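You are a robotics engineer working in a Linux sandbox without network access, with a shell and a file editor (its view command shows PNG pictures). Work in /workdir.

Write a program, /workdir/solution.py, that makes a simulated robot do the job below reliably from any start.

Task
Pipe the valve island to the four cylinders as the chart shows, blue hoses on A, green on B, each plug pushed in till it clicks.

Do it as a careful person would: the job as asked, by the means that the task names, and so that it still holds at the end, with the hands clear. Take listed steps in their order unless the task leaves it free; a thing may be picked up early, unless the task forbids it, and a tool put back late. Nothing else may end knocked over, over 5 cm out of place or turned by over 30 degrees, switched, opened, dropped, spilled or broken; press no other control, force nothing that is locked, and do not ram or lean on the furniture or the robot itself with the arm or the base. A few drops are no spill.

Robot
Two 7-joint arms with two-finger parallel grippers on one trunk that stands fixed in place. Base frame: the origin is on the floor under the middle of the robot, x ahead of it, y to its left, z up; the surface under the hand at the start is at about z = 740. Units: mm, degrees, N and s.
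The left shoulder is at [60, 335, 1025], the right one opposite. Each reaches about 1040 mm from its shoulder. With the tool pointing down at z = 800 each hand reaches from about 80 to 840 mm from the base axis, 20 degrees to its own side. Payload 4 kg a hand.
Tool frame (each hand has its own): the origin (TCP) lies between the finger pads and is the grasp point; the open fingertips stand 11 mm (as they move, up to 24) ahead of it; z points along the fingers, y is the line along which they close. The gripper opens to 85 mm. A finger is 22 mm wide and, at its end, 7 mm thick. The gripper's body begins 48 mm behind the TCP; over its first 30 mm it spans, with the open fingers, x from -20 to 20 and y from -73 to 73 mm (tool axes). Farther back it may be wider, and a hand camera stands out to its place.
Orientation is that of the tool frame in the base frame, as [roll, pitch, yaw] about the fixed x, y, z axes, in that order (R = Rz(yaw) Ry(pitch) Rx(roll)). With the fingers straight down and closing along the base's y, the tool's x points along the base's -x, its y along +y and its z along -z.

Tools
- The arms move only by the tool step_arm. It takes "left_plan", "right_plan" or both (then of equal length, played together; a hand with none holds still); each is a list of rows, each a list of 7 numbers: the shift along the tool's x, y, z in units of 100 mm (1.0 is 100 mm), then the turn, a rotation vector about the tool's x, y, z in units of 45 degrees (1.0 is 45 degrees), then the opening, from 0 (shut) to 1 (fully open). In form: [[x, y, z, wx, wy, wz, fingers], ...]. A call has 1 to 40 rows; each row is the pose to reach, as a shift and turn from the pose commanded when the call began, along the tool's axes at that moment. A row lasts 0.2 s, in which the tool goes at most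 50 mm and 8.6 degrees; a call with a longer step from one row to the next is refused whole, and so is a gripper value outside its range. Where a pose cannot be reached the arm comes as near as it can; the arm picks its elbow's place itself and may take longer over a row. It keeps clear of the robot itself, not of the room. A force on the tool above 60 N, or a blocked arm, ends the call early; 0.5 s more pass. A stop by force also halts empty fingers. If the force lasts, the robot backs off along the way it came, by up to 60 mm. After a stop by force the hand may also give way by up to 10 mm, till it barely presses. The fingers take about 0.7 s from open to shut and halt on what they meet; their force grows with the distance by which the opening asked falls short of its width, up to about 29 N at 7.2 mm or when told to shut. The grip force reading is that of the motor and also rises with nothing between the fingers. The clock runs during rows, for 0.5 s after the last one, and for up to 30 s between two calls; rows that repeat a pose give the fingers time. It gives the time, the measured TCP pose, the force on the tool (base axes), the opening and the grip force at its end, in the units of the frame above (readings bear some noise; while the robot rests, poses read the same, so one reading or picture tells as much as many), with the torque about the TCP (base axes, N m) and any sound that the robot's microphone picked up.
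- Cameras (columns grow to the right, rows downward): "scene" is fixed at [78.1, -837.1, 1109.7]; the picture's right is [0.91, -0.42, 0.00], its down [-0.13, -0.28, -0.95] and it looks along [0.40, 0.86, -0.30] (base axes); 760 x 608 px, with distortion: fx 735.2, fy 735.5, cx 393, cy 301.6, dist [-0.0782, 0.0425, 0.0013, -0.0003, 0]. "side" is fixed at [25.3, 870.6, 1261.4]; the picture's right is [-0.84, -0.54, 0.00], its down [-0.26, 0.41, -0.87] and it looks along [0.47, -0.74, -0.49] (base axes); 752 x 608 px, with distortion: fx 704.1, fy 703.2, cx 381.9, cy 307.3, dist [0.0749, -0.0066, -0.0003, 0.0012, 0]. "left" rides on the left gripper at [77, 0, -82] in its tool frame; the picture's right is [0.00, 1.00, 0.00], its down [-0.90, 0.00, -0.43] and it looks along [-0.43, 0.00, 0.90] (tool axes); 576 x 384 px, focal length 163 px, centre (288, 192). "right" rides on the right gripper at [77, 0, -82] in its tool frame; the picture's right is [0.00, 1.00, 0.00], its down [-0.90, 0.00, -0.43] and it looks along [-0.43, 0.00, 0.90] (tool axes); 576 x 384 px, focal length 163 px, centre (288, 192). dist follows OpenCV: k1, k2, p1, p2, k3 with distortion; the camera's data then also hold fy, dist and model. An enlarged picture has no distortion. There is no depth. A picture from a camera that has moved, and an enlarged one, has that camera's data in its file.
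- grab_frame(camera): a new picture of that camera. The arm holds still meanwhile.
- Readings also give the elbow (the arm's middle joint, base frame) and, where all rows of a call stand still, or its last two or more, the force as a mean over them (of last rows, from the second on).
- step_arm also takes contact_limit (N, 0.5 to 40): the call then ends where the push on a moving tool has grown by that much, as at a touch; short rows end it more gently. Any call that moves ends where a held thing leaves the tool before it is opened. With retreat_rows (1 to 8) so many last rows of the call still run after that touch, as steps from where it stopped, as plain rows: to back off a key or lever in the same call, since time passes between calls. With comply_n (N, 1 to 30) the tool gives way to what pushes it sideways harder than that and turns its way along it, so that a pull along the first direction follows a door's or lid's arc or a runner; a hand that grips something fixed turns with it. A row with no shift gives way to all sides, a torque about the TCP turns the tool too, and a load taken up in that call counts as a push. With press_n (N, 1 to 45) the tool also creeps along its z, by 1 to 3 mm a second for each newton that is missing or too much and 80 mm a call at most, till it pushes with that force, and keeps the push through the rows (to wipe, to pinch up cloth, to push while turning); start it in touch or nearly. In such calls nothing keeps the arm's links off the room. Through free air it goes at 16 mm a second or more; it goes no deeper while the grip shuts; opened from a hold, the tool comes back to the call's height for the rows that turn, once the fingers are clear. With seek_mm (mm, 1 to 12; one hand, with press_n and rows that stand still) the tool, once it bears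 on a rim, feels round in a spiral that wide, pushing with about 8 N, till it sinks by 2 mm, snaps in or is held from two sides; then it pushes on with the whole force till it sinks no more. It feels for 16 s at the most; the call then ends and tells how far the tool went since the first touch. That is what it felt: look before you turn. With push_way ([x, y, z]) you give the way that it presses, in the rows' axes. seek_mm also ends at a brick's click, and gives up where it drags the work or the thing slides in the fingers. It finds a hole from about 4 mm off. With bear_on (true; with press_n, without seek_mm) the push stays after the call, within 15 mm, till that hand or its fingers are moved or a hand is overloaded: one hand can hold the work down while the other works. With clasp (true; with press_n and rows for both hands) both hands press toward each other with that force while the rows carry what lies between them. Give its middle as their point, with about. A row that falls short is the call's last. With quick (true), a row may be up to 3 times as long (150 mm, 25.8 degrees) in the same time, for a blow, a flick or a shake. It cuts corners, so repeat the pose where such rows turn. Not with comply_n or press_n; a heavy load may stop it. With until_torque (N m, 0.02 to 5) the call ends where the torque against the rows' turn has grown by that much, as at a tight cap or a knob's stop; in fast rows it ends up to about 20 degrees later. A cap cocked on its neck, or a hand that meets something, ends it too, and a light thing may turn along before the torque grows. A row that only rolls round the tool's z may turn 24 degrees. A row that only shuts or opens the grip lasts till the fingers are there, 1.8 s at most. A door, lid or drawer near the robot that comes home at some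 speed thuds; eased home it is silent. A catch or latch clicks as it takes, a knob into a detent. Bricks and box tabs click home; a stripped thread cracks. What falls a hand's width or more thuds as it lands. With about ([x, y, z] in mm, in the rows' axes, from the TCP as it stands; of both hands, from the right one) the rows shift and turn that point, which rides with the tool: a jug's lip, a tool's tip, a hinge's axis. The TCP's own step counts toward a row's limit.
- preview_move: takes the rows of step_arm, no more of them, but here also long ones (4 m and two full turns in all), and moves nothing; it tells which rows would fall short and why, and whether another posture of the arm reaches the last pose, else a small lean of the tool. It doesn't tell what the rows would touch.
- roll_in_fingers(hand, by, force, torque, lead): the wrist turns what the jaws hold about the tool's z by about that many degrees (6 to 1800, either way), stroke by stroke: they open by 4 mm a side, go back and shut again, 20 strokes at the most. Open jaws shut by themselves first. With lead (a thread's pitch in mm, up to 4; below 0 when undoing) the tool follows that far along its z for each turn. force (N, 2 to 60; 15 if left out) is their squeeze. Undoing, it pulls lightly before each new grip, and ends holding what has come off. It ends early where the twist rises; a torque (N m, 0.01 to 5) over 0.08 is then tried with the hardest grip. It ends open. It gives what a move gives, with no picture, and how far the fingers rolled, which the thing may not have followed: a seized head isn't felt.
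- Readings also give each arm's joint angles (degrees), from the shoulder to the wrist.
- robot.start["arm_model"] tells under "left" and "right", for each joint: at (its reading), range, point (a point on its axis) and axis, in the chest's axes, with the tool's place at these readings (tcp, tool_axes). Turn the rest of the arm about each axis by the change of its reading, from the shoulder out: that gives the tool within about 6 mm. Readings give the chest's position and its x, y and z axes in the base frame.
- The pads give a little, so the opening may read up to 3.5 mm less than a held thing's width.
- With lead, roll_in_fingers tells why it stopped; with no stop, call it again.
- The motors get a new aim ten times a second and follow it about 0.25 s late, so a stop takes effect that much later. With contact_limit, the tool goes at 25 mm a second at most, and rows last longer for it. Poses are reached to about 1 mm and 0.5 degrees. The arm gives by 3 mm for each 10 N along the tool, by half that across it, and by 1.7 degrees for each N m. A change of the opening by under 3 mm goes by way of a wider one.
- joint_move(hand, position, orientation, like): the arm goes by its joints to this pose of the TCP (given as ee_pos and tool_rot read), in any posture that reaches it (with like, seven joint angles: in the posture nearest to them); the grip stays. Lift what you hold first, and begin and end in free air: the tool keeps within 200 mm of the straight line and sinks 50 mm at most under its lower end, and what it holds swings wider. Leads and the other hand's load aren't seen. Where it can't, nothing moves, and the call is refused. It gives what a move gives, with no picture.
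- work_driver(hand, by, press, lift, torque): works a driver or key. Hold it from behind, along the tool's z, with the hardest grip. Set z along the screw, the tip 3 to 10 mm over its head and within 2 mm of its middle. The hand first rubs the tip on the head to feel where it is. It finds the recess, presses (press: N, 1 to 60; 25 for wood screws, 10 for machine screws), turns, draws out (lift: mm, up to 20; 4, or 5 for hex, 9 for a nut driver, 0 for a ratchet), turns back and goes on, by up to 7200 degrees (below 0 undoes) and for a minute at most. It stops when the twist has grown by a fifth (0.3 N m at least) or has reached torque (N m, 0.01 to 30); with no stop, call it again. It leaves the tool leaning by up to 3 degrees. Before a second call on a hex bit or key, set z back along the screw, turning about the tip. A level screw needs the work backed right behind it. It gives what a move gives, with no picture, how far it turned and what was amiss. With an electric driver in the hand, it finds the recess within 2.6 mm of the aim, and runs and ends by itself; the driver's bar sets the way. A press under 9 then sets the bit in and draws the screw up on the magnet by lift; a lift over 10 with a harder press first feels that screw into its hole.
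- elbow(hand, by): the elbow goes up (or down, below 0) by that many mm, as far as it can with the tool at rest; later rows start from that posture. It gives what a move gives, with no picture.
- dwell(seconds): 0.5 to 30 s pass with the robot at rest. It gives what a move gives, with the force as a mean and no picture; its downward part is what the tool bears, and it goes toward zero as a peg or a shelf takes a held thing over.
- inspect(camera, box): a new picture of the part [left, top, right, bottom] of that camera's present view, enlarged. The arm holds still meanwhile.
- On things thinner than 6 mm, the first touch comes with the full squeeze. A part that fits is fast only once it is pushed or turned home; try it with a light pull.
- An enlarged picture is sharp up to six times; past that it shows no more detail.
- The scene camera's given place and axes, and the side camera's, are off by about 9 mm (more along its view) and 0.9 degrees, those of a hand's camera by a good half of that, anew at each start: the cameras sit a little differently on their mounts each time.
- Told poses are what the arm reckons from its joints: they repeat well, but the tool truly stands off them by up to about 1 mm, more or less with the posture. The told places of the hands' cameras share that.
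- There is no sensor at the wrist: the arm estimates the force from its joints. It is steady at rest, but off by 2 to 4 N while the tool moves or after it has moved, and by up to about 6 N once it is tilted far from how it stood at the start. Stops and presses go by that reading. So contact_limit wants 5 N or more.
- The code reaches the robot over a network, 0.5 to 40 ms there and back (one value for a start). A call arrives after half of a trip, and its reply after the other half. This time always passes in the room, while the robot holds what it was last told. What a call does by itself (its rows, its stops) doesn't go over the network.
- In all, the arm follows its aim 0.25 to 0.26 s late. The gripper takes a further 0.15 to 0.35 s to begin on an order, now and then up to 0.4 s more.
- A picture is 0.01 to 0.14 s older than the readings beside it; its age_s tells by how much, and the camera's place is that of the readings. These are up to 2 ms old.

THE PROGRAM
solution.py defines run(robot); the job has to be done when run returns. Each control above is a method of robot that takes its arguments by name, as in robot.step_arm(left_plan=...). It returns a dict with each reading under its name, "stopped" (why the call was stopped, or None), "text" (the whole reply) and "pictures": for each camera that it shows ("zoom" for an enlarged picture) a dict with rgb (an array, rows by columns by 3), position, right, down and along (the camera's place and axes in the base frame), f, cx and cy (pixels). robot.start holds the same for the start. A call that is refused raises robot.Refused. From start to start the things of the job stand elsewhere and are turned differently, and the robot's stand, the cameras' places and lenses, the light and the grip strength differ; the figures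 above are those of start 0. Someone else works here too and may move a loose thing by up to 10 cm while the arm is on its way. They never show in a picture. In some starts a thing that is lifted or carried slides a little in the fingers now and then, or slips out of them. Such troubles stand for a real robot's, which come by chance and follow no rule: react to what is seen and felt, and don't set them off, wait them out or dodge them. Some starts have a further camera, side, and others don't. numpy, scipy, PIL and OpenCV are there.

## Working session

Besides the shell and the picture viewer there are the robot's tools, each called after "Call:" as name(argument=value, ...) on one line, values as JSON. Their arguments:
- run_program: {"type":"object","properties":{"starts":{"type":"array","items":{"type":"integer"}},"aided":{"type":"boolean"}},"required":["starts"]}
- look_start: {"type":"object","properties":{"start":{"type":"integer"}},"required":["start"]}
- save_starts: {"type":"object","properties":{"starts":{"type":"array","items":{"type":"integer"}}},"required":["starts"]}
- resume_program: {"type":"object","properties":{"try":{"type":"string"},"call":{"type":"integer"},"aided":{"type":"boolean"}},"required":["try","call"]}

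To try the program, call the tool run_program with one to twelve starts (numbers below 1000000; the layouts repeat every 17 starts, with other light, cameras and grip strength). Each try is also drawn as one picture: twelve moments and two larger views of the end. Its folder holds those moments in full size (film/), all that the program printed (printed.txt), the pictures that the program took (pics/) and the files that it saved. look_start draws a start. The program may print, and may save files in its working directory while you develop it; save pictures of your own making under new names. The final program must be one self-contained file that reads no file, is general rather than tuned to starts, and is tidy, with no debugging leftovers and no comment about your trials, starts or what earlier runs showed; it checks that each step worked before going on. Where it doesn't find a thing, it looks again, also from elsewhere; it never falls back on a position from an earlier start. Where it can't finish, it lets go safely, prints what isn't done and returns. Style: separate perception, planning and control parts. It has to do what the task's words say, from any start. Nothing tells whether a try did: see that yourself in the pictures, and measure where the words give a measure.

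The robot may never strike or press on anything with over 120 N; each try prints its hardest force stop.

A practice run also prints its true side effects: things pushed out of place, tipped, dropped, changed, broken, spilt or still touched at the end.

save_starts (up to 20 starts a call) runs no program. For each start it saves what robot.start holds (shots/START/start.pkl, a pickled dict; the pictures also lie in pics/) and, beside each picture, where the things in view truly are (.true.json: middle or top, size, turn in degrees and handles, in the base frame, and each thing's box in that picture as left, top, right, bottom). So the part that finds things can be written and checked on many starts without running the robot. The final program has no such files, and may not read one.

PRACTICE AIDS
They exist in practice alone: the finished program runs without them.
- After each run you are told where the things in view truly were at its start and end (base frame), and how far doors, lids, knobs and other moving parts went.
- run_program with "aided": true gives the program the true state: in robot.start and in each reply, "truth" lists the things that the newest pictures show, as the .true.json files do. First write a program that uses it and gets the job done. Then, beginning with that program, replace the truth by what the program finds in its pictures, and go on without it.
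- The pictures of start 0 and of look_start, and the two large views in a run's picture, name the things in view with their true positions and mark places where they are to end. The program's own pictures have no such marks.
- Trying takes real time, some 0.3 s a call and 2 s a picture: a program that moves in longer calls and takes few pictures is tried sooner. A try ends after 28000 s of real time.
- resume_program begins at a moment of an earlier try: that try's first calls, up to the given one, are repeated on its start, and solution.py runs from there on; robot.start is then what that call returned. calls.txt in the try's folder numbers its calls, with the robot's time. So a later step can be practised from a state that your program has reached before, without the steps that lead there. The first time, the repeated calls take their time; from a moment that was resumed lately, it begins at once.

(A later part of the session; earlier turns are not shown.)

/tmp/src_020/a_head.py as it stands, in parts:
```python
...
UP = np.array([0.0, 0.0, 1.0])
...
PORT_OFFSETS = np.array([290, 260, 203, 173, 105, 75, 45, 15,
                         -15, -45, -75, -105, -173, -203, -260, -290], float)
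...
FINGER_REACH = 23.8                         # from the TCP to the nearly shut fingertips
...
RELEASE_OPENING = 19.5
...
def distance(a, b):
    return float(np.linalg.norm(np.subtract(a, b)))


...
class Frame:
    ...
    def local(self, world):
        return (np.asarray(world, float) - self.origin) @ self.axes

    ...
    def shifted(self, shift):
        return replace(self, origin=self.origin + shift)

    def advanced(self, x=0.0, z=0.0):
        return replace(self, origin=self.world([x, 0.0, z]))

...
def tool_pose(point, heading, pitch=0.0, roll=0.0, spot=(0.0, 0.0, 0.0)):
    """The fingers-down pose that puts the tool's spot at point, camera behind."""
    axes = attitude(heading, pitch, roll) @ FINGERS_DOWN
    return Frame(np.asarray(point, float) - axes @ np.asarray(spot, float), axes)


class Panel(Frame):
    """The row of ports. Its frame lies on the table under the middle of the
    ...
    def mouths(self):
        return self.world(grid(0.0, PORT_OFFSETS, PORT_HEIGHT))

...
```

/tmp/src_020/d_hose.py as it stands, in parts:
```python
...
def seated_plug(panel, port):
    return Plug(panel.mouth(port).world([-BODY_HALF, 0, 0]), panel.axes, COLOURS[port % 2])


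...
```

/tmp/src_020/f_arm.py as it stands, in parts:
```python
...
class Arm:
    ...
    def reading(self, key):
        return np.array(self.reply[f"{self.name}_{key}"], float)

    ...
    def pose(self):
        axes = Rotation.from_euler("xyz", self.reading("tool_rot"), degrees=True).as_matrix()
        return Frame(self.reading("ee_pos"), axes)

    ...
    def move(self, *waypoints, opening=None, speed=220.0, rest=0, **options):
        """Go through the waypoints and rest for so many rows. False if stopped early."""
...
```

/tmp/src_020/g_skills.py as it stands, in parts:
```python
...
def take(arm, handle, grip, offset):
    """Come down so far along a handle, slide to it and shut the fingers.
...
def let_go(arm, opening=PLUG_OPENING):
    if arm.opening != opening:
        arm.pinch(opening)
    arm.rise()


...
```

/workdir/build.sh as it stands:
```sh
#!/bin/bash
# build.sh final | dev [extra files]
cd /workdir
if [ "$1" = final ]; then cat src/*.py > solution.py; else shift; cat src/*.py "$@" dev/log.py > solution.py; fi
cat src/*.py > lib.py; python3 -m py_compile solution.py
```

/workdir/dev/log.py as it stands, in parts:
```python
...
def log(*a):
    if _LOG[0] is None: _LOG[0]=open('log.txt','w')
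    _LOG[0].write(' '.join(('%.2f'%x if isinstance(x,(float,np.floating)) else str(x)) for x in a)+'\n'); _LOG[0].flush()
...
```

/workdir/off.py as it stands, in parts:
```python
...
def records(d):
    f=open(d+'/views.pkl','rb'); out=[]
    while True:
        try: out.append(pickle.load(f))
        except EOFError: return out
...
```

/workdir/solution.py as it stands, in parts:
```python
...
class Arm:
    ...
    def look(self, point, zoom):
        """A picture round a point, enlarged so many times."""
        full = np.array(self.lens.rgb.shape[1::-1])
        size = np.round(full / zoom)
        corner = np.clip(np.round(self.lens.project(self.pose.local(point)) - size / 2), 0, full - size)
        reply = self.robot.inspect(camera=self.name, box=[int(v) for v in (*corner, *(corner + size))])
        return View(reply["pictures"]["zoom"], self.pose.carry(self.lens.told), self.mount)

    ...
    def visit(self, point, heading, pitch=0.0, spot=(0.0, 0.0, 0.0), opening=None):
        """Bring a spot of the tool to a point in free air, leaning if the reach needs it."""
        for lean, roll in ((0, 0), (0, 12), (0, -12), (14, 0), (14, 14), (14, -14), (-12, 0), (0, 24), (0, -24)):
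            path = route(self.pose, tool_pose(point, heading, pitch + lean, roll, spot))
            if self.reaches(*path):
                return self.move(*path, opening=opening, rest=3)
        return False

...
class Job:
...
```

```bash
cd /workdir && ls runs/022_start1015 runs/022_start1015/pics | head -150; head -5 runs/022_start1015/calls.txt; tail -20 runs/022_start1015/calls.txt; cat dev/log.py; cat src/f_arm.py
```

```text
runs/022_start1015:
calls.txt
film
film.png
pics
printed.txt
solution.py

runs/022_start1015/pics:
000_left.json
000_left.png
000_right.json
000_right.png
000_scene.json
000_scene.png
000_side.json
000_side.png
001_left.json
001_left.png
002_right.json
002_right.png
013_zoom.json
013_zoom.png
016_zoom.json
016_zoom.png
025_zoom.json
025_zoom.png
028_zoom.json
028_zoom.png
032_zoom.json
032_zoom.png
035_zoom.json
035_zoom.png
040_zoom.json
040_zoom.png
046_zoom.json
046_zoom.png
054_zoom.json
054_zoom.png
058_zoom.json
058_zoom.png
061_zoom.json
061_zoom.png
065_zoom.json
065_zoom.png
069_zoom.json
069_zoom.png
073_zoom.json
073_zoom.png
077_zoom.json
077_zoom.png
081_zoom.json
081_zoom.png
084_zoom.json
084_zoom.png
092_zoom.json
092_zoom.png
097_zoom.json
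097_zoom.png
109_zoom.json
109_zoom.png
113_zoom.json
113_zoom.png
116_zoom.json
116_zoom.png
120_zoom.json
120_zoom.png
126_zoom.json
126_zoom.png
131_zoom.json
131_zoom.png
143_zoom.json
143_zoom.png
146_zoom.json
146_zoom.png
149_zoom.json
149_zoom.png
154_zoom.json
154_zoom.png
157_zoom.json
157_zoom.png
171_zoom.json
171_zoom.png
174_zoom.json
174_zoom.png
177_zoom.json
177_zoom.png
184_zoom.json
184_zoom.png
188_zoom.json
188_zoom.png
199_zoom.json
199_zoom.png
203_zoom.json
203_zoom.png
206_zoom.json
206_zoom.png
212_zoom.json
212_zoom.png
217_zoom.json
217_zoom.png
228_zoom.json
228_zoom.png
231_zoom.json
231_zoom.png
234_zoom.json
234_zoom.png
240_zoom.json
240_zoom.png
245_zoom.json
245_zoom.png
256_zoom.json
256_zoom.png
259_zoom.json
259_zoom.png
262_zoom.json
262_zoom.png
268_zoom.json
268_zoom.png
273_zoom.json
273_zoom.png
284_zoom.json
284_zoom.png
287_zoom.json
287_zoom.png
290_zoom.json
290_zoom.png
296_zoom.json
296_zoom.png
301_zoom.json
301_zoom.png
311_zoom.json
311_zoom.png
315_zoom.json
315_zoom.png
318_zoom.json
318_zoom.png
324_zoom.json
324_zoom.png
328_zoom.json
328_zoom.png
339_zoom.json
339_zoom.png
342_zoom.json
342_zoom.png
347_zoom.json
347_zoom.png
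351_zoom.json
351_zoom.png
354_zoom.json
1 0.1 s grab_frame
2 0.2 s grab_frame
3 15.3 s joint_move
4 29.9 s joint_move
5 29.9 s preview_move
538 808.4 s step_arm
539 808.4 s preview_move
540 810.2 s step_arm
541 810.2 s inspect
542 810.7 s preview_move
543 812.6 s step_arm
544 812.6 s inspect
545 813.0 s preview_move
546 815.3 s step_arm
547 815.3 s preview_move
548 818.8 s step_arm
549 818.9 s inspect
550 819.3 s preview_move
551 821.2 s step_arm
552 821.2 s inspect
553 823.2 s step_arm
554 823.3 s preview_move
555 826.8 s step_arm
556 828.5 s step_arm
557 828.5 s preview_move

# ---------------- dev wrapper ----------------
import time as _time, pickle as _pickle, traceback as _tb
np.set_printoptions(precision=1,suppress=True,linewidth=220)
_LOG=[None,0,0]; _TMAX=1300
def log(*a):
    if _LOG[0] is None: _LOG[0]=open('log.txt','w')
    _LOG[0].write(' '.join(('%.2f'%x if isinstance(x,(float,np.floating)) else str(x)) for x in a)+'\n'); _LOG[0].flush()
class Spy:
    def __init__(s,r): s.r=r; s.start=r.start; s.Refused=r.Refused; s.n=0; s.t0=_time.time(); _LOG[0]=None
    def __getattr__(s,k):
        f=getattr(s.r,k)
        def g(**kw):
            s.n+=1; _LOG[1]=s.n
            try: r=f(**kw)
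            except s.r.Refused as e:
                log('  #%d %s REFUSED %s'%(s.n,k,e)); raise
            s.last=r
            if r.get('t',0)>_TMAX: raise TimeoutError('dev limit')
            h=kw.get('hand') or ('left' if 'left_plan' in kw else 'right' if 'right_plan' in kw else None)
            if k=='preview_move':
                if 'short' in r['text']: log('  #%d preview'%s.n,r['text'][22:130])
            elif h: log('  #%d %s %s t%.0f/%.0f'%(s.n,k[:5],h[0],r['t'],_time.time()-s.t0),np.array(r[h+'_ee_pos']),np.round(r[h+'_tool_rot']).astype(int),'F',np.array(r[h+'_ft_force']),'g',r[h+'_grip_width'],'j',np.round(r[h+'_joint angles']).astype(int),r.get('heard') or '',(r['stopped'] or '').replace('the force on the tool changed by as much as was asked','CONTACT').split('; the commanded')[0][:140])
            return r
        return g
_look=Arm.look
def _spy_look(self,point,zoom):
    v=_look(self,point,zoom); r=self.robot.last; pic=dict(r['pictures']['zoom'])
    pic['rgb']=cv2.imencode('.jpg',pic['rgb'][:,:,::-1],[cv2.IMWRITE_JPEG_QUALITY,97,cv2.IMWRITE_JPEG_SAMPLING_FACTOR,cv2.IMWRITE_JPEG_SAMPLING_FACTOR_444])[1].tobytes()
    import sys; pic['position']=v.told.origin; pic['right'],pic['down'],pic['along']=v.told.axes.T
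    who=sys._getframe(1).f_code.co_name; v.n=self.robot.n
    _pickle.dump(dict(n=v.n,pic=pic,mount=self.mount,who=who,arm=self.name,point=np.array(point),pose=(self.pose.origin,self.pose.axes),width=self.width,table=self.table_z,panel=self.panel and (self.panel.origin,self.panel.axes),truth=r.get('truth')),open('views.pkl','ab'))
    log('  #%d look %s'%(v.n,who))
    return v
Arm.look=_spy_look
def _f(x):
    if isinstance(x,Shift): return 'Shift(%s r%.0f -> %s)'%(_f(x.handle),x.handle.radius,_f(x.goal))
    if isinstance(x,Frame):
        o=x.origin if _P[0] is None or x.origin[2]<500 or isinstance(x,Panel) else _P[0].local(x.origin)
        return '%s<%.1f %.1f %.1f h%.1f p%.1f>'%(getattr(x,'colour','')[:1]+('' if getattr(x,'seen',1) else '?'),*o,x.heading,x.pitch)
    if isinstance(x,Scene): return 'Scene#%d(%d plugs,%d paired)'%(x.view.n,len(x.plugs),sum(p.mate is not None for p in x.plugs))
    if isinstance(x,dict): return ' '.join('%s:%s'%(k,_f(v)) for k,v in x.items())
    if isinstance(x,View): return '#%d'%x.n
    if isinstance(x,(list,tuple)): return '('+','.join(_f(y) for y in x[:4])+')'
    if isinstance(x,(float,np.floating)): return '%.2f'%x
    if isinstance(x,np.ndarray) and x.size>8: return 'arr'
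    return str(x)
_P=[None]
def _trace(name,owner=None,extra=None):
    f=getattr(owner,name) if owner else globals()[name]
    def g(*a,**k):
        if a and isinstance(a[0],Arm): _P[0]=a[0].panel
        r=f(*a,**k); log('@%d'%_LOG[1],name,_f(r),_f(extra(*a)) if extra else ''); return r
    if owner: setattr(owner,name,g)
    else: globals()[name]=g
for _n in 'look_over choose_end check_ports take_plug adjust match_words read_chart choose_start examine plan_shift shift_hose enter push_home find_tube'.split(): _trace(_n)
_trace('feel_table',extra=lambda a:a.panel); _trace('spot_panel',extra=lambda a:a.panel)
_trace('take',extra=lambda a,h,g,e:(a.width,g.local(a.pose.origin),'in %s'%e,'roll %.0f pitch %.0f'%(np.degrees(np.arcsin(g.axes[2,1])),-g.pitch)))
_trace('line_up',extra=lambda a,h,p:(h,p)); _trace('seat',extra=lambda *a:a[2]); _trace('free_ends',Scene)
_fin=Job.finish
def _finish(job):
    a=job.arms[1]
    if a.panel is not None and a.robot.start.get('truth') is not None:
        a.visit(a.panel.world([-170,0,400]),0,spot=a.lens.camera.origin); got=[]
        for y in (230,-230):
            a.look(a.panel.world([-60,y,0]),3.2)
            T=a.robot.last['truth']; T=T['things'] if isinstance(T,dict) else T
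            for t in T:
                if 'air hose' in t['name']:
                    C=a.panel.local(t['corners']); C=C[np.argsort(-C[:,0])[:2]]; P=np.argmin(abs(PORT_OFFSETS-C[:,1:2]),1)
                    got.append([t['name'][0],*{int(p) if np.linalg.norm(c-[-29,PORT_OFFSETS[p],46])<5 else -1 for p,c in zip(P,C)}])
        a.look(a.panel.world([-90,0,0]),2.0)
        want={('bg'[l[0]%2],*sorted(l)) for l in [(4,2),(5,3),(6,0),(7,1),(8,14),(9,15),(10,12),(11,13)]}
        got={(g[0],*sorted(g[1:])) for g in got}
        log('@ RESULT','OK%d'%len(got) if got<=want else 'BAD %s'%sorted(got-want))
    _fin(job)
Job.finish=_finish
_run=run
def run(robot):
    try: _run(Spy(robot))
    except Exception: log(_tb.format_exc()); print('DEV CRASH',_tb.format_exc()[-300:])
# =============================================================================
# Control
# =============================================================================

SAFE_HEIGHT = 160.0                         # of the TCP over the table, clear of the valves


class Arm:
    """One arm with its gripper and camera, and the panel as this arm reckons it."""

    # Elbow out and wrist turned over: the hand can then face to either side.
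    POSTURE = (-65, 35, -100, 85, -146, -101, -30)

    def __init__(self, robot, name):
        self.robot, self.name, self.side = robot, name, SIDES[name]
        self.reply = robot.start
        self.opening = self.width
        self.sounds = []
        self.mount = np.zeros(6)
        self.panel = None
        picture = robot.grab_frame(camera=name)["pictures"][name]
        self.lens = View(picture, self.pose.adopt(camera_frame(picture)), self.mount)   # in the tool's frame

    # ---- Readings ----

    def reading(self, key):
        return np.array(self.reply[f"{self.name}_{key}"], float)

    @property
    def pose(self):
        axes = Rotation.from_euler("xyz", self.reading("tool_rot"), degrees=True).as_matrix()
        return Frame(self.reading("ee_pos"), axes)

    @property
    def width(self):
        return float(self.reading("grip_width"))

    @property
    def holds_plug(self):
        return self.opening == 0.0 and 2.0 * BODY_FLAT - 3.0 < self.width < 2.0 * BODY_RADIUS + 1.5

    @property
    def calibrated(self):
        return bool(self.mount.any())

    @property
    def table_z(self):
        return TABLE_Z if self.panel is None else self.panel.origin[2]

    @property
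    def in_posture(self):
        turn, bend, twist = self.reading("joint angles")[:3]
        return bend > 12.0 and abs(turn) < 100.0 and -130.0 < twist < -30.0

    def heard(self, sound):
        return any(sound in heard for heard in self.sounds)

    def look(self, point, zoom):
        """A picture round a point, enlarged so many times."""
        full = np.array(self.lens.rgb.shape[1::-1])
        size = np.round(full / zoom)
        corner = np.clip(np.round(self.lens.project(self.pose.local(point)) - size / 2), 0, full - size)
        reply = self.robot.inspect(camera=self.name, box=[int(v) for v in (*corner, *(corner + size))])
        return View(reply["pictures"]["zoom"], self.pose.carry(self.lens.told), self.mount)

    # ---- Moves ----

    def note(self, reply):
        self.reply = reply
        if reply.get("heard"):
            self.sounds.append(str(reply["heard"]))
        return not reply["stopped"]

    def rows(self, start, poses):
        """The poses as rows of a plan; a turn that passes half a circle keeps its sense."""
        grip, turn, rows = np.clip(self.opening / FULL_OPENING, 0.0, 1.0), np.zeros(3), []
        for pose in poses:
            last, turn = turn, to_rotvec(start.axes.T @ pose.axes)
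            if distance(last, turn) > 180.0:
                turn -= 360.0 * unit(turn + 1e-9)
            rows.append(np.r_[start.local(pose.origin) / 100.0, turn / 45.0, grip].tolist())
        return rows

    def move(self, *waypoints, opening=None, speed=220.0, rest=0, **options):
        """Go through the waypoints and rest for so many rows. False if stopped early."""
        if opening is not None:
            self.opening = opening
        poses = interpolate([self.pose, *waypoints], 0.2 * speed) + [waypoints[-1]] * rest
        while poses:
            start = self.pose
            poses = interpolate([start, poses[0]], 48.0) + poses[1:]
            part = list(itertools.takewhile(lambda pose: turn_between(start, pose) < 170.0, poses[:40]))
            plan = {f"{self.name}_plan": self.rows(start, part)}
            if not self.note(self.robot.step_arm(**plan, **options)):
                return False
            poses = poses[len(part):]
        return True

    def pinch(self, opening):
        return self.move(self.pose, opening=opening, rest=1)

    def reaches(self, *waypoints):
        plan = {f"{self.name}_plan": self.rows(self.pose, waypoints)}
        return "fall short" not in self.robot.preview_move(**plan)["text"]

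    def visit(self, point, heading, pitch=0.0, spot=(0.0, 0.0, 0.0), opening=None):
        """Bring a spot of the tool to a point in free air, leaning if the reach needs it."""
        for lean, roll in ((0, 0), (0, 12), (0, -12), (14, 0), (14, 14), (14, -14), (-12, 0), (0, 24), (0, -24)):
            path = route(self.pose, tool_pose(point, heading, pitch + lean, roll, spot))
            if self.reaches(*path):
                return self.move(*path, opening=opening, rest=3)
        return False

    def rise(self):
        """Draw the fingers back till they are above everything, slipping off a hose that hangs on them."""
        for retreat in (50.0, 50.0, -30.0, 0.0):
            pose = self.pose
            rise = self.table_z + SAFE_HEIGHT - pose.origin[2]
            if rise < 3.0 or self.move(pose.advanced(z=rise / pose.axes[2, 2]), contact_limit=12.0):
                return
            self.move(self.pose.advanced(retreat, 15.0), opening=self.opening + 10.0, contact_limit=12.0)

    def park(self, afresh=False):
        """Go out of the way; afresh, also into the working posture."""
        pose = tool_pose([470.0, self.side * 500.0, 1090.0], 0.0)
        if afresh or not self.in_posture or not self.reaches(pose):
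            if self.pose.origin[2] < self.table_z + 240.0 and self.reaches(self.pose.shifted(120.0 * UP)):
                self.move(self.pose.shifted(120.0 * UP))
            self.take_posture(pose, self.POSTURE)
        elif distance(self.pose.origin, pose.origin) > 20.0:
            self.move(pose)

    def take_posture(self, pose, joints):
        """Swing to a pose in the posture nearest to these joint angles."""
        angles = Rotation.from_matrix(pose.axes).as_euler("xyz", degrees=True)
        try:
            return self.note(self.robot.joint_move(hand=self.name, position=pose.origin.tolist(),
                                                   orientation=angles.tolist(), like=[float(j) for j in joints]))
        except self.robot.Refused:
            return False


def turn_between(a, b):
    return float(np.linalg.norm(to_rotvec(a.axes.T @ b.axes)))


def route(start, end):
    """Waypoints between two fingers-down poses that do not turn the wrist round the back."""
    headings = [heading_of(-pose.axes[:, 0]) for pose in (start, end)]
    if 150.0 < np.ptp(headings) < 320.0:
        return [tool_pose((start.origin + end.origin) / 2.0, np.mean(headings)), end]
    return [end]


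def interpolate(waypoints, stride):
    """Poses along the waypoints, each within one row's reach of the one before."""
    poses = []
    for a, b in zip(waypoints, waypoints[1:]):
        turn = to_rotvec(a.axes.T @ b.axes)
        count = int(max(distance(a.origin, b.origin) / stride, np.linalg.norm(turn) / 8.3)) + 1
        poses += [Frame(a.origin + (b.origin - a.origin) * share, a.axes @ from_rotvec(turn * share))
                  for share in np.arange(1, count + 1) / count]
    return poses
```

```bash
cd /workdir && cp solution.py /tmp/solution_final.py
sed -n 1,159p src/a_head.py | grep -n "def \|class \|^[A-Z_]* =" ; grep -n "def seated_plug" -A8 src/*.py; grep -n "def tool_pose" -A10 src/*.py; grep -n "class Panel" -A25 src/*.py
cat > dev/tug.py <<'E'

def _things(r):
    T=r['truth']; return T['things'] if isinstance(T,dict) else T
def _tug(job):
    a=job.arms[0]
    a.visit([480,120,1100],0.0,spot=a.lens.camera.origin)
    a.look([620,120,785],3.0)
    for t in _things(a.robot.last): log({k:v for k,v in t.items() if k!='box'})
Job.do=_tug
Job.finish=lambda j: None
_TMAX=2000
E
cat runs/022_start1015/printed.txt | head
```

```text
25:TABLE_Z = 740.0
26:UP = np.array([0.0, 0.0, 1.0])
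27:SIDES = {"left": 1, "right": -1}
28:COLOURS = ("blue", "green")                 # of the hoses on ports A and B
29:OTHER_COLOUR = dict(zip(COLOURS, COLOURS[::-1]))
33:PORT_OFFSETS = np.array([290, 260, 203, 173, 105, 75, 45, 15,
35:VALVE_PORTS = (4, 6, 8, 10)                 # port A of valves 1 to 4
36:CYLINDER_PORTS = (0, 2, 12, 14)             # port A of each cylinder
37:PORT_HEIGHT = 46.0
38:RING_RADII = (3.9, 7.3)
39:CYLINDER_HEIGHT = 60.0
43:BODY_HALF = 12.0
44:BODY_RADIUS = 7.5
45:BODY_FLAT = 6.5
46:STEM_RADIUS = 2.95
47:TIP = 26.0
48:TAIL = 19.0
49:TUBE_RADIUS = 3.0
50:TUBE_LENGTH = 337.0
52:FINGER_REACH = 23.8                         # from the TCP to the nearly shut fingertips
53:FINGER_THICKNESS = 7.0
54:FINGER_HALF_WIDTH = 11.0
55:FULL_OPENING = 85.0
56:PLUG_OPENING = 21.0
57:RELEASE_OPENING = 19.5
58:TUBE_OPENING = 15.0
59:GRIP_SETBACK = 3.0                          # of the fingers from a plug's middle
60:FINGERS_DOWN = np.diag([-1.0, 1.0, -1.0])
63:def unit(vector):
67:def distance(a, b):
71:def wrap(angle):
75:def ramp(value, low, high):
79:def grid(xs, ys, zs):
84:def level(heading):
90:def heading_of(vector):
94:def attitude(heading, pitch=0.0, roll=0.0):
99:def from_rotvec(vector):
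103:def to_rotvec(matrix):
108:class Frame:
113:    def world(self, local):
116:    def local(self, world):
119:    def carry(self, local):
123:    def adopt(self, world):
127:    def shifted(self, shift):
130:    def advanced(self, x=0.0, z=0.0):
134:    def pitch(self):
138:    def heading(self):
142:def tool_pose(point, heading, pitch=0.0, roll=0.0, spot=(0.0, 0.0, 0.0)):
148:class Panel(Frame):
153:    def mouths(self):
156:    def mouth(self, port):
src/d_hose.py:327:def seated_plug(panel, port):
src/d_hose.py-328-    return Plug(panel.mouth(port).world([-BODY_HALF, 0, 0]), panel.axes, COLOURS[port % 2])
src/d_hose.py-329-
src/d_hose.py-330-
src/d_hose.py-331-def hangs_in(panel, plug, port):
src/d_hose.py-332-    """Whether a plug's stem is in this port, however far."""
src/d_hose.py-333-    x, *aside = panel.mouth(port).local(plug.origin)
src/d_hose.py-334-    return x > -TIP - 2.0 and np.hypot(*aside) < 5.0 and abs(wrap(plug.heading - panel.heading)) < 20.0
src/d_hose.py-335-
src/a_head.py:142:def tool_pose(point, heading, pitch=0.0, roll=0.0, spot=(0.0, 0.0, 0.0)):
src/a_head.py-143-    """The fingers-down pose that puts the tool's spot at point, camera behind."""
src/a_head.py-144-    axes = attitude(heading, pitch, roll) @ FINGERS_DOWN
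src/a_head.py-145-    return Frame(np.asarray(point, float) - axes @ np.asarray(spot, float), axes)
src/a_head.py-146-
src/a_head.py-147-
src/a_head.py-148-class Panel(Frame):
src/a_head.py-149-    """The row of ports. Its frame lies on the table under the middle of the
src/a_head.py-150-    island's face, with x into the face and y to the left."""
src/a_head.py-151-
src/a_head.py-152-    @property
src/a_head.py:148:class Panel(Frame):
src/a_head.py-149-    """The row of ports. Its frame lies on the table under the middle of the
src/a_head.py-150-    island's face, with x into the face and y to the left."""
src/a_head.py-151-
src/a_head.py-152-    @property
src/a_head.py-153-    def mouths(self):
src/a_head.py-154-        return self.world(grid(0.0, PORT_OFFSETS, PORT_HEIGHT))
src/a_head.py-155-
src/a_head.py-156-    def mouth(self, port):
src/a_head.py-157-        return Frame(self.mouths[port], self.axes)
src/a_head.py-158-
src/a_head.py-159-
```

```bash
cd /workdir && ./build.sh dev dev/tug.py && echo built
```

```text
built
```

Call:
resume_program(try="022_start1015", call=557, aided=true)

```text
start 1015: the program ran to its end; ended at 833 s after 5 calls; force stops 0; side effects: none; picture: runs/023_start1015/film.png
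truly, at the start (base frame, mm): blue air hose middle [423.0, 202.0, 743.0]; blue hose plug middle [400.0, 387.0, 747.0], turned 3.0 degrees; blue hose plug middle [422.0, 15.0, 747.0], turned 3.0 degrees; green air hose middle [616.0, 164.0, 743.0]; green hose plug middle [596.0, 350.0, 747.0], turned -1.0 degrees; green hose plug middle [617.0, -23.0, 747.0], turned 1.0 degrees; blue air hose middle [520.0, 255.0, 743.0]; blue hose plug middle [521.0, 442.0, 747.0], turned -4.0 degrees; blue hose plug middle [495.0, 70.0, 747.0], turned -4.0 degrees; green air hose middle [624.0, 243.0, 745.0]; green hose plug middle [619.0, 429.0, 747.0], turned -1.0 degrees; green hose plug middle [594.0, 60.0, 747.0], turned -8.0 degrees; blue air hose middle [457.0, -232.0, 743.0]; blue hose plug middle [433.0, -46.0, 747.0], turned 4.0 degrees; blue hose plug middle [457.0, -419.0, 747.0], turned 4.0 degrees; green air hose middle [528.0, -249.0, 743.0]
truly, at the end (base frame, mm): blue air hose middle [527.0, 191.0, 772.0]; blue hose plug middle [626.0, 243.0, 786.0], turned -90.0 degrees; blue hose plug middle [625.0, 145.0, 786.0], turned 90.0 degrees; green air hose middle [527.0, 177.0, 772.0]; green hose plug middle [625.0, 213.0, 786.0], turned -90.0 degrees; green hose plug middle [624.0, 115.0, 786.0], turned 90.0 degrees; blue air hose middle [551.0, 200.0, 770.0]; blue hose plug middle [626.0, 330.0, 786.0], turned -89.0 degrees; blue hose plug middle [626.0, 85.0, 786.0], turned 90.0 degrees; green air hose middle [549.0, 184.0, 775.0]; green hose plug middle [626.0, 300.0, 786.0], turned -90.0 degrees; green hose plug middle [626.0, 56.0, 786.0], turned 87.0 degrees; blue air hose middle [527.0, -83.0, 774.0]; blue hose plug middle [626.0, -35.0, 786.0], turned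 -90.0 degrees; blue hose plug middle [626.0, -133.0, 786.0], turned 89.0 degrees; green air hose middle [527.0, -115.0, 771.0]
```

```bash
cd /workdir && cat runs/023_start1015/log.txt | cut -c1-400; ls runs/023_start1015/pics
```

```text
  #4 step_ l t833/3 [ 556.4  120.  1018.4] [180   0 180] F [-0.5 -0.8 -1.2] g 20.80 j [  -6   50  -74   65 -132  -94  -54]  
  #5 look _tug
{'name': 'blue air hose', 'centre': [527.0, 191.0, 772.0], 'corners': [[471.0, 211.0, 760.0], [475.0, 165.0, 761.0], [605.0, 145.0, 785.0], [606.0, 243.0, 786.0]], 'top_z': 786.0}
{'name': 'blue hose plug', 'centre': [626.0, 243.0, 786.0], 'size': [15.0, 13.0, 45.0], 'yaw': -90.0, 'tilt': 91, 'foot_top_z': [779.0, 793.0]}
{'name': 'blue hose plug', 'centre': [625.0, 145.0, 786.0], 'size': [15.0, 13.0, 45.0], 'yaw': 90.0, 'tilt': 91, 'foot_top_z': [779.0, 793.0]}
{'name': 'green air hose', 'centre': [527.0, 177.0, 772.0], 'corners': [[464.0, 208.0, 765.0], [467.0, 176.0, 764.0], [604.0, 115.0, 785.0], [605.0, 213.0, 785.0]], 'top_z': 785.0}
{'name': 'green hose plug', 'centre': [625.0, 213.0, 786.0], 'size': [15.0, 13.0, 45.0], 'yaw': -90.0, 'tilt': 91, 'foot_top_z': [779.0, 793.0]}
{'name': 'green hose plug', 'centre': [624.0, 115.0, 786.0], 'size': [15.0, 13.0, 45.0], 'yaw': 90.0, 'tilt': 91, 'foot_top_z': [777.0, 794.0]}
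{'name': 'blue air hose', 'centre': [551.0, 200.0, 770.0], 'corners': [[567.0, 315.0, 778.0], [539.0, 106.0, 772.0], [605.0, 85.0, 786.0], [605.0, 329.0, 785.0]], 'top_z': 786.0}
{'name': 'blue hose plug', 'centre': [626.0, 330.0, 786.0], 'size': [15.0, 13.0, 45.0], 'yaw': -89.0, 'tilt': 91, 'foot_top_z': [778.0, 793.0]}
{'name': 'blue hose plug', 'centre': [626.0, 85.0, 786.0], 'size': [15.0, 13.0, 45.0], 'yaw': 90.0, 'tilt': 90, 'foot_top_z': [779.0, 793.0]}
{'name': 'green air hose', 'centre': [549.0, 184.0, 775.0], 'corners': [[544.0, 282.0, 777.0], [567.0, 69.0, 778.0], [606.0, 56.0, 786.0], [605.0, 300.0, 786.0]], 'top_z': 786.0}
{'name': 'green hose plug', 'centre': [626.0, 300.0, 786.0], 'size': [15.0, 13.0, 45.0], 'yaw': -90.0, 'tilt': 90, 'foot_top_z': [777.0, 796.0]}
{'name': 'green hose plug', 'centre': [626.0, 56.0, 786.0], 'size': [15.0, 13.0, 45.0], 'yaw': 87.0, 'tilt': 91, 'foot_top_z': [777.0, 795.0]}
{'name': 'blue air hose', 'centre': [527.0, -83.0, 774.0], 'corners': [[474.0, -57.0, 766.0], [471.0, -103.0, 762.0], [606.0, -132.0, 786.0], [606.0, -35.0, 785.0]], 'top_z': 786.0}
{'name': 'blue hose plug', 'centre': [626.0, -35.0, 786.0], 'size': [15.0, 13.0, 45.0], 'yaw': -90.0, 'tilt': 91, 'foot_top_z': [779.0, 793.0]}
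{'name': 'blue hose plug', 'centre': [626.0, -133.0, 786.0], 'size': [15.0, 13.0, 45.0], 'yaw': 89.0, 'tilt': 91, 'foot_top_z': [779.0, 793.0]}
{'name': 'green air hose', 'centre': [527.0, -115.0, 771.0], 'corners': [[470.0, -93.0, 757.0], [467.0, -131.0, 756.0], [606.0, -164.0, 785.0], [606.0, -66.0, 786.0]], 'top_z': 786.0}
607_left.json
607_left.png
608_right.json
608_right.png
611_zoom.json
611_zoom.png
```

```bash
cd /workdir && cat > dev/tug.py <<'E'

def _things(r):
    T=r['truth']; return T['things'] if isinstance(T,dict) else T
def _where(a,port):
    m=a.panel.mouths[port]; a.look(m,4.0)
    P=[t['centre'] for t in _things(a.robot.last) if 'plug' in t['name']]
    log('WHERE',port,min(P,key=lambda p:distance(np.array(p),m)),'F',a.reading('ft_force'),a.sounds)
def _tug(job):
    a=job.arms[0]; a.panel=Panel(np.array([634.5,40.,740.]),np.eye(3))
    for port in (5,7):
        h=seated_plug(a.panel,port).advanced(-1.0).handle
        a.visit(h.origin+130*UP,0.0); _where(a,port)
        if take(a,h,tool_pose(h.origin,h.heading,spot=(0,0,FINGER_REACH-5.0)),0):
            p=a.pose; _where(a,port)
            for d in (2.0,4.0,5.5):
                a.move(p.shifted(np.array([-d,0,0])),speed=10.0,rest=3); _where(a,port)
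            a.move(p.shifted(np.array([12.,0,0])),speed=10.0,contact_limit=22.0); _where(a,port)
            a.move(p,speed=10.0,rest=2)
            let_go(a,RELEASE_OPENING); _where(a,port)
Job.do=_tug
Job.finish=lambda j: None
_TMAX=2000
E
./build.sh dev dev/tug.py && echo built
```

```text
built
```

Call:
resume_program(try="022_start1015", call=557, aided=true)

```text
start 1015: the program ran to its end; ended at 878 s after 42 calls; force stops 0; side effects: none; picture: runs/024_start1015/film.png
truly, at the start (base frame, mm): blue air hose middle [423.0, 202.0, 743.0]; blue hose plug middle [400.0, 387.0, 747.0], turned 3.0 degrees; blue hose plug middle [422.0, 15.0, 747.0], turned 3.0 degrees; green air hose middle [616.0, 164.0, 743.0]; green hose plug middle [596.0, 350.0, 747.0], turned -1.0 degrees; green hose plug middle [617.0, -23.0, 747.0], turned 1.0 degrees; blue air hose middle [520.0, 255.0, 743.0]; blue hose plug middle [521.0, 442.0, 747.0], turned -4.0 degrees; blue hose plug middle [495.0, 70.0, 747.0], turned -4.0 degrees; green air hose middle [624.0, 243.0, 745.0]; green hose plug middle [619.0, 429.0, 747.0], turned -1.0 degrees; green hose plug middle [594.0, 60.0, 747.0], turned -8.0 degrees; blue air hose middle [457.0, -232.0, 743.0]; blue hose plug middle [433.0, -46.0, 747.0], turned 4.0 degrees; blue hose plug middle [457.0, -419.0, 747.0], turned 4.0 degrees; green air hose middle [528.0, -249.0, 743.0]
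truly, at the end (base frame, mm): blue air hose middle [527.0, 191.0, 771.0]; blue hose plug middle [626.0, 243.0, 786.0], turned -90.0 degrees; blue hose plug middle [625.0, 145.0, 786.0], turned 90.0 degrees; green air hose middle [528.0, 177.0, 771.0]; green hose plug middle [625.0, 213.0, 786.0], turned -90.0 degrees; green hose plug middle [626.0, 115.0, 786.0], turned 90.0 degrees; blue air hose middle [553.0, 200.0, 769.0]; blue hose plug middle [626.0, 330.0, 786.0], turned -89.0 degrees; blue hose plug middle [626.0, 85.0, 786.0], turned 89.0 degrees; green air hose middle [550.0, 182.0, 774.0]; green hose plug middle [626.0, 300.0, 786.0], turned -90.0 degrees; green hose plug middle [626.0, 55.0, 786.0], turned 89.0 degrees; blue air hose middle [527.0, -84.0, 774.0]; blue hose plug middle [626.0, -35.0, 786.0], turned -90.0 degrees; blue hose plug middle [626.0, -133.0, 786.0], turned 89.0 degrees; green air hose middle [527.0, -115.0, 770.0]
```

```bash
cd /workdir && ./build.sh final && md5sum solution.py && cat runs/024_start1015/log.txt | cut -c1-170 | sed 's/ j \[[^]]*\]//'
```

```text
3acbab26222e58898482007c3b625d3f  solution.py
  #4 step_ l t833/3 [618.6 115.5 914.9] [180   0 180] F [-0.6 -0.3 -1.4] g 20.80  
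  #5 look _where
WHERE 5 [624.0, 115.0, 786.0] F [-0.6 -0.3 -1.4] []
  #6 step_ l t834/4 [618.9 115.7 856.4] [180   0 180] F [-1.  -0.2  0.7] g 20.80  
  #7 step_ l t836/5 [618.3 115.2 822.9] [-180    0 -180] F [-0.5 -0.8  2.2] g 20.80  
  #8 step_ l t837/5 [618.8 114.7 804.4] [-180    0 -180] F [-0.7 -1.1  0.2] g 20.80  
  #9 step_ l t839/6 [618.8 114.6 804.4] [-180    0 -180] F [-1.  -0.7  0.5] g 14.80  
@9 take True (14.80,[-0.3 -0.4  0.4],in 0,roll 0 pitch -0)
  #10 look _where
WHERE 5 [624.0, 115.0, 786.0] F [-1.  -0.7  0.5] []
  #11 step_ l t841/8 [618.7 114.6 804.3] [-180    0 -180] F [ 3.9 -1.5 -0.5] g 14.80  
  #12 look _where
WHERE 5 [624.0, 115.0, 786.0] F [ 3.9 -1.5 -0.5] []
  #13 step_ l t842/10 [617.  114.8 804.4] [-180    0  180] F [ 9.1 -3.2 -2.4] g 14.80  
  #14 look _where
WHERE 5 [623.0, 115.0, 786.0] F [ 9.1 -3.2 -2.4] []
  #15 step_ l t844/13 [608.9 114.2 804.4] [ 180    0 -180] F [-0.5 -2.3  0.3] g 14.80 pop 
  #16 look _where
WHERE 5 [615.0, 115.0, 786.0] F [-0.5 -2.3  0.3] ['pop']
  #17 step_ l t847/17 [621.  114.5 804.7] [-180    0  180] F [-3.  -0.3 -0.5] g 14.80 snap stopped in row 11 (left hand): CONTACT
  #18 look _where
WHERE 5 [626.0, 115.0, 786.0] F [-3.  -0.3 -0.5] ['pop', 'snap']
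  #19 step_ l t849/19 [620.6 114.4 804.4] [-180    0 -180] F [ 2.2 -2.  -0.5] g 14.80  
  #20 step_ l t850/20 [619.3 114.8 804.5] [-180    0 -180] F [-0.8 -0.6 -0.7] g 19.20  
  #21 step_ l t854/22 [618.6 115.1 900.3] [-180    0 -180] F [ 0.1 -1.4 -2.9] g 19.20  
  #22 look _where
WHERE 5 [626.0, 115.0, 786.0] F [ 0.1 -1.4 -2.9] ['pop', 'snap']
  #24 step_ l t856/23 [618.4  55.2 915.7] [-180    0  180] F [-1.5 -0.1 -1.7] g 19.20  
  #25 look _where
WHERE 7 [626.0, 56.0, 786.0] F [-1.5 -0.1 -1.7] ['pop', 'snap']
  #26 step_ l t858/24 [618.7  54.8 857.3] [-180    0  180] F [-2.9 -0.4  1.6] g 21.20  
  #27 step_ l t860/25 [618.1  55.1 821.4] [-180    0 -180] F [ 0.6 -0.1  0.2] g 21.20  
  #28 step_ l t861/26 [618.8  55.  805.1] [180   0 180] F [-1.4 -1.7  0.4] g 21.20  
  #29 step_ l t863/27 [618.9  54.7 805.1] [180   0 180] F [-0.7 -0.7 -1.2] g 14.40  
@29 take True (14.40,[-0.4 -0.3 -0.3],in 0,roll 0 pitch -0)
  #30 look _where
WHERE 7 [626.0, 55.0, 786.0] F [-0.7 -0.7 -1.2] ['pop', 'snap']
  #31 step_ l t864/28 [618.8  54.8 805. ] [-180    1  180] F [ 4.3 -3.2 -0.7] g 14.40  
  #32 look _where
WHERE 7 [626.0, 55.0, 786.0] F [ 4.3 -3.2 -0.7] ['pop', 'snap']
  #33 step_ l t866/30 [617.3  54.8 805.1] [-180    0  180] F [ 9.4 -4.1 -0.1] g 14.00  
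  #34 look _where
WHERE 7 [624.0, 55.0, 786.0] F [ 9.4 -4.1 -0.1] ['pop', 'snap']
  #35 step_ l t868/33 [611.   54.7 805.5] [180   0 180] F [ 3.7 -2.2 -1.4] g 14.00  
  #36 look _where
WHERE 7 [618.0, 55.0, 786.0] F [ 3.7 -2.2 -1.4] ['pop', 'snap']
  #37 step_ l t870/36 [619.9  54.5 804.6] [180  -1 179] F [-17.4   3.1   5.7] g 13.60  
  #38 look _where
WHERE 7 [626.0, 55.0, 786.0] F [-17.4   3.1   5.7] ['pop', 'snap']
  #39 step_ l t872/38 [619.5  54.5 804.1] [-180    0  180] F [-17.2   1.    3.4] g 13.60  
  #40 step_ l t873/40 [619.1  54.5 804. ] [-180    0  180] F [ 0.3 -0.8  0.1] g 19.20  
  #41 step_ l t878/42 [625.   55.5 901.4] [-180    2  180] F [ 0.3 -1.5 -1.1] g 19.20  
  #42 look _where
WHERE 7 [626.0, 55.0, 786.0] F [ 0.3 -1.5 -1.1] ['pop', 'snap']
```

```bash
cd /workdir
cat > t19.py <<'E'
from off import *
import glob, collections
H=collections.Counter()
for run in sys.argv[1:]:
  for d in sorted(glob.glob('runs/%s_start*'%run)):
    R=list(records(d)); got={}
    for r in R[-8:]:
        if not r['truth'] or not r['panel']: continue
        P=Panel(*r['panel']); T=r['truth']; T=T['things'] if isinstance(T,dict) else T
        for t in T:
            if 'plug' in t['name']:
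                c=P.local(t['centre']); p=int(np.argmin(abs(PORT_OFFSETS-c[1])))
                if abs(c[0]+9)<8 and abs(c[2]-46)<4: got[p]=t['centre'][0]
    m=max(got.values()); out={p:int(m-x) for p,x in sorted(got.items())}
    H.update(out.values()); print(d[5:],m,''.join(str(out.get(p,'.')) for p in range(16)))
print(H)
E
python3 t19.py 018 019; grep -n "push_home" -B5 -A2 runs/019_start85/log.txt | sed 's/ j \[[^]]*\]//' | cut -c1-150 | head -40
```

```text
018_start70 626.0 11000000..0.0...
018_start72 526.0 00000000..0.0...
018_start73 676.0 01000000..1.0...
018_start74 476.0 00000000..0.0...
018_start75 676.0 00000000..0.0...
018_start77 576.0 00000000..0.0...
018_start78 676.0 10110110..0.0...
018_start79 476.0 00000000..0.0...
018_start80 626.0 00000000..0.0...
018_start81 626.0 00100000..0.0...
018_start82 676.0 00000000..0.0...
018_start84 576.0 10000100..0.0...
019_start100 526.0 00000000..0.0...
019_start101 576.0 10000000..0.0...
019_start85 526.0 00000000..0.0...
019_start86 576.0 011111000.....1.
019_start87 626.0 00000100..0.0...
019_start88 526.0 00000000..0.0...
019_start91 476.0 00000000..0.0...
019_start92 676.0 01000000..0.0...
019_start93 526.0 00000000..0.0...
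019_start94 576.0 01000000..0.0...
019_start96 476.0 10010000..0.0...
019_start97 626.0 00000000..0.0...
Counter({0: 216, 1: 24})
72-  #83 step_ l t122/113 [510.7  55.1 806.9] [-180   -1  180] F [-2.8  0.7  0.3] g 14.90  
73-@83 enter True 
74-  #84 step_ l t125/119 [520.5  54.8 806.5] [-180   -1  180] F [-0.1  1.  -3.8] g 14.90 snap stopped in row 9 (left hand): CONTACT
75-  #85 step_ l t126/121 [520.1  54.7 806.1] [180   0 180] F [ 6.1  0.  -6.6] g 14.90  
76-  #86 step_ l t127/121 [520.1  54.7 806.2] [180   0 180] F [ 2.   0.7 -5. ] g 14.90  
77:@86 push_home True 
78-  #87 step_ l t128/122 [520.2  54.7 806.3] [180   0 180] F [-0.7  0.4 -2.1] g 19.70  
79-  #88 step_ l t133/124 [519.8  54.6 901.6] [180   0 180] F [ 0.9  1.5 -2.8] g 19.70  
--
110-  #113 step_ l t165/170 [510.6 300.3 805.3] [-180    0  179] F [-3.2 -3.2  1.4] g 15.10  
111-@113 enter True 
112-  #114 step_ l t168/172 [520.3 300.2 804.9] [-180    0  179] F [-0.9 -0.6  0.9] g 15.10 snap stopped in row 9 (left hand): CONTACT
113-  #115 step_ l t169/173 [519.8 300.3 804.6] [-180    1  179] F [ 9.4 -1.7 -4.1] g 15.10  
114-  #116 step_ l t170/174 [519.8 300.3 804.7] [-180    1  179] F [ 4.8 -1.2 -2.4] g 15.10  
115:@116 push_home True 
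116-  #117 step_ l t171/175 [519.8 300.2 804.7] [-180    1  179] F [ 0.1 -0.4  0.8] g 19.70  
117-  #118 step_ l t176/177 [517.1 300.6 901. ] [-180    1  179] F [ 0.6  1.2 -1.5] g 19.70  
--
142-  #140 step_ l t206/220 [510.3  85.3 804.7] [-180    0  180] F [-5.4  0.7  0.2] g 15.10  
143-@140 enter True 
144-  #141 step_ l t208/222 [520.1  84.9 804.7] [-180   -1  179] F [-1.5 -0.3 -0.8] g 15.10 snap stopped in row 10 (left hand): CONTACT
145-  #142 step_ l t210/223 [519.7  84.8 804.3] [-180    0  180] F [ 7.8 -3.  -3. ] g 15.10  
146-  #143 step_ l t210/223 [519.8  84.9 804.4] [-180    0  180] F [ 3.7 -1.8 -1.3] g 15.10  
147:@143 push_home True 
148-  #144 step_ l t212/225 [519.8  84.9 804.3] [-180    0  180] F [ 0.1  0.5 -0.3] g 19.70  
149-  #145 step_ l t217/227 [517.9  85.7 901.2] [-180    0  180] F [ 1.  -2.2 -0.1] g 19.70  
--
175-  #167 step_ l t244/255 [511.2 330.5 805.3] [180  -1 178] F [-4.3 -0.1  0.6] g 15.10  
176-@167 enter True 
177-  #168 step_ l t247/258 [520.9 330.4 805.3] [-180   -1  178] F [-2.  -1.2 -1.1] g 15.10 snap stopped in row 9 (left hand): CONTACT
178-  #169 step_ l t248/258 [520.2 330.3 804.8] [180   0 178] F [ 7.8 -1.4 -5.1] g 15.10  
179-  #170 step_ l t249/259 [520.2 330.3 804.9] [180   0 178] F [ 3.9 -1.1 -3.5] g 15.10  
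180:@170 push_home True 
181-  #171 step_ l t250/260 [520.2 330.2 804.9] [180   0 178] F [-0.8 -2.1  0.3] g 19.70  
182-  #172 step_ l t255/262 [518.3 329.3 901.2] [180   0 178] F [-0.4 -0.1 -2.2] g 19.70  
--
206-  #193 step_ l t282/291 [510.9 115.1 805.6] [-180   -1  179] F [-3.4 -0.4  2. ] g 15.10  
207-@193 enter True 
208-  #194 step_ l t284/294 [520.7 115.1 805.5] [180  -2 179] F [-0.2 -0.3  0.1] g 15.10 snap stopped in row 9 (left hand): CONTACT
209-  #195 step_ l t285/295 [520.3 115.1 805. ] [-180    0  179] F [ 8.8 -2.5 -3.6] g 15.10  
```

```bash
cd /workdir && cat > dev/tug.py <<'E'

def _things(r):
    T=r['truth']; return T['things'] if isinstance(T,dict) else T
def _where(a,port,what):
    m=a.panel.mouths[port]; a.look(m,4.0)
    P=[t['centre'] for t in _things(a.robot.last) if 'plug' in t['name']]
    log('WHERE',port,what,min(P,key=lambda p:distance(np.array(p),m))[0],'tcp',a.pose.origin[0],'F',a.reading('ft_force')[0],a.sounds); a.sounds.clear()
def _tug(job):
    a=job.arms[0]; a.panel=Panel(np.array([634.5,40.,740.]),np.eye(3))
    for port in (5,7,3):
        h=seated_plug(a.panel,port).advanced(-1.0).handle
        a.visit(h.origin+130*UP,0.0)
        if take(a,h,tool_pose(h.origin,h.heading,spot=(0,0,FINGER_REACH-5.0)),0):
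            _where(a,port,'grip'); c=0
            for d in (3,5,7,9,1,-3.5,1,-4.5,1,4,6,8,1):
                a.move(a.pose.shifted(np.array([d-c,0.,0])),speed=20.0,rest=2); c=d; _where(a,port,d)
            let_go(a,RELEASE_OPENING); _where(a,port,'free')
Job.do=_tug
Job.finish=lambda j: None
_TMAX=2000
E
./build.sh dev dev/tug.py && echo built
```

```text
built
```

Call:
resume_program(try="022_start1015", call=557, aided=true)

```text
start 1015: the program ran to its end; ended at 927 s after 110 calls; force stops 0; side effects: none; picture: runs/025_start1015/film.png
truly, at the start (base frame, mm): blue air hose middle [423.0, 202.0, 743.0]; blue hose plug middle [400.0, 387.0, 747.0], turned 3.0 degrees; blue hose plug middle [422.0, 15.0, 747.0], turned 3.0 degrees; green air hose middle [616.0, 164.0, 743.0]; green hose plug middle [596.0, 350.0, 747.0], turned -1.0 degrees; green hose plug middle [617.0, -23.0, 747.0], turned 1.0 degrees; blue air hose middle [520.0, 255.0, 743.0]; blue hose plug middle [521.0, 442.0, 747.0], turned -4.0 degrees; blue hose plug middle [495.0, 70.0, 747.0], turned -4.0 degrees; green air hose middle [624.0, 243.0, 745.0]; green hose plug middle [619.0, 429.0, 747.0], turned -1.0 degrees; green hose plug middle [594.0, 60.0, 747.0], turned -8.0 degrees; blue air hose middle [457.0, -232.0, 743.0]; blue hose plug middle [433.0, -46.0, 747.0], turned 4.0 degrees; blue hose plug middle [457.0, -419.0, 747.0], turned 4.0 degrees; green air hose middle [528.0, -249.0, 743.0]
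truly, at the end (base frame, mm): blue air hose middle [527.0, 191.0, 771.0]; blue hose plug middle [626.0, 243.0, 786.0], turned -91.0 degrees; blue hose plug middle [625.0, 145.0, 786.0], turned 90.0 degrees; green air hose middle [528.0, 176.0, 771.0]; green hose plug middle [626.0, 213.0, 786.0], turned -90.0 degrees; green hose plug middle [626.0, 115.0, 786.0], turned 90.0 degrees; blue air hose middle [552.0, 200.0, 769.0]; blue hose plug middle [626.0, 330.0, 786.0], turned -89.0 degrees; blue hose plug middle [626.0, 85.0, 786.0], turned 89.0 degrees; green air hose middle [550.0, 183.0, 774.0]; green hose plug middle [626.0, 300.0, 786.0], turned -90.0 degrees; green hose plug middle [626.0, 55.0, 786.0], turned 90.0 degrees; blue air hose middle [527.0, -84.0, 774.0]; blue hose plug middle [626.0, -35.0, 786.0], turned -90.0 degrees; blue hose plug middle [626.0, -133.0, 786.0], turned 89.0 degrees; green air hose middle [527.0, -115.0, 770.0]
```

```bash
cd /workdir && ./build.sh final && md5sum solution.py && grep WHERE runs/025_start1015/log.txt
```

```text
3acbab26222e58898482007c3b625d3f  solution.py
WHERE 5 grip 624.00 tcp 618.60 F -1.20 []
WHERE 5 3 624.00 tcp 618.70 F -6.90 []
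WHERE 5 5 625.00 tcp 619.00 F -9.40 []
WHERE 5 7 626.00 tcp 620.90 F -9.80 []
WHERE 5 9 626.00 tcp 621.00 F -14.40 []
WHERE 5 1 626.00 tcp 620.60 F 0.30 []
WHERE 5 -3.50 626.00 tcp 620.00 F 7.50 []
WHERE 5 1 626.00 tcp 620.10 F 0.90 []
WHERE 5 -4.50 624.00 tcp 618.40 F 9.60 []
WHERE 5 1 624.00 tcp 618.50 F -1.30 []
WHERE 5 4 624.00 tcp 618.70 F -7.10 []
WHERE 5 6 626.00 tcp 620.40 F -9.70 []
WHERE 5 8 626.00 tcp 620.80 F -11.70 []
WHERE 5 1 626.00 tcp 620.50 F 1.80 []
WHERE 5 free 626.00 tcp 619.70 F 0.20 []
WHERE 7 grip 626.00 tcp 619.20 F 0.10 []
WHERE 7 3 626.00 tcp 619.30 F -5.90 []
WHERE 7 5 626.00 tcp 619.50 F -8.10 []
WHERE 7 7 626.00 tcp 619.80 F -12.00 []
WHERE 7 9 627.00 tcp 619.90 F -17.90 []
WHERE 7 1 626.00 tcp 619.60 F -3.20 []
WHERE 7 -3.50 626.00 tcp 619.10 F 6.70 []
WHERE 7 1 626.00 tcp 619.20 F -2.90 []
WHERE 7 -4.50 626.00 tcp 618.70 F 8.30 []
WHERE 7 1 626.00 tcp 618.90 F -3.30 []
WHERE 7 4 626.00 tcp 619.10 F -9.40 []
WHERE 7 6 626.00 tcp 619.60 F -11.80 []
WHERE 7 8 627.00 tcp 619.70 F -17.20 []
WHERE 7 1 626.00 tcp 619.40 F -4.90 []
WHERE 7 free 626.00 tcp 619.60 F -0.60 []
WHERE 3 grip 625.00 tcp 619.40 F -1.90 []
WHERE 3 3 625.00 tcp 619.60 F -6.70 []
WHERE 3 5 626.00 tcp 619.90 F -11.70 []
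WHERE 3 7 626.00 tcp 620.70 F -12.80 []
WHERE 3 9 627.00 tcp 620.90 F -16.70 []
WHERE 3 1 626.00 tcp 620.50 F -1.00 []
WHERE 3 -3.50 625.00 tcp 619.50 F 8.10 []
WHERE 3 1 625.00 tcp 619.70 F -0.20 []
WHERE 3 -4.50 625.00 tcp 618.70 F 8.70 []
WHERE 3 1 625.00 tcp 618.80 F -2.80 []
WHERE 3 4 625.00 tcp 619.30 F -9.10 []
WHERE 3 6 626.00 tcp 620.80 F -11.00 []
WHERE 3 8 627.00 tcp 621.00 F -16.40 []
WHERE 3 1 626.00 tcp 620.60 F -2.10 []
WHERE 3 free 626.00 tcp 619.70 F -0.70 []
```

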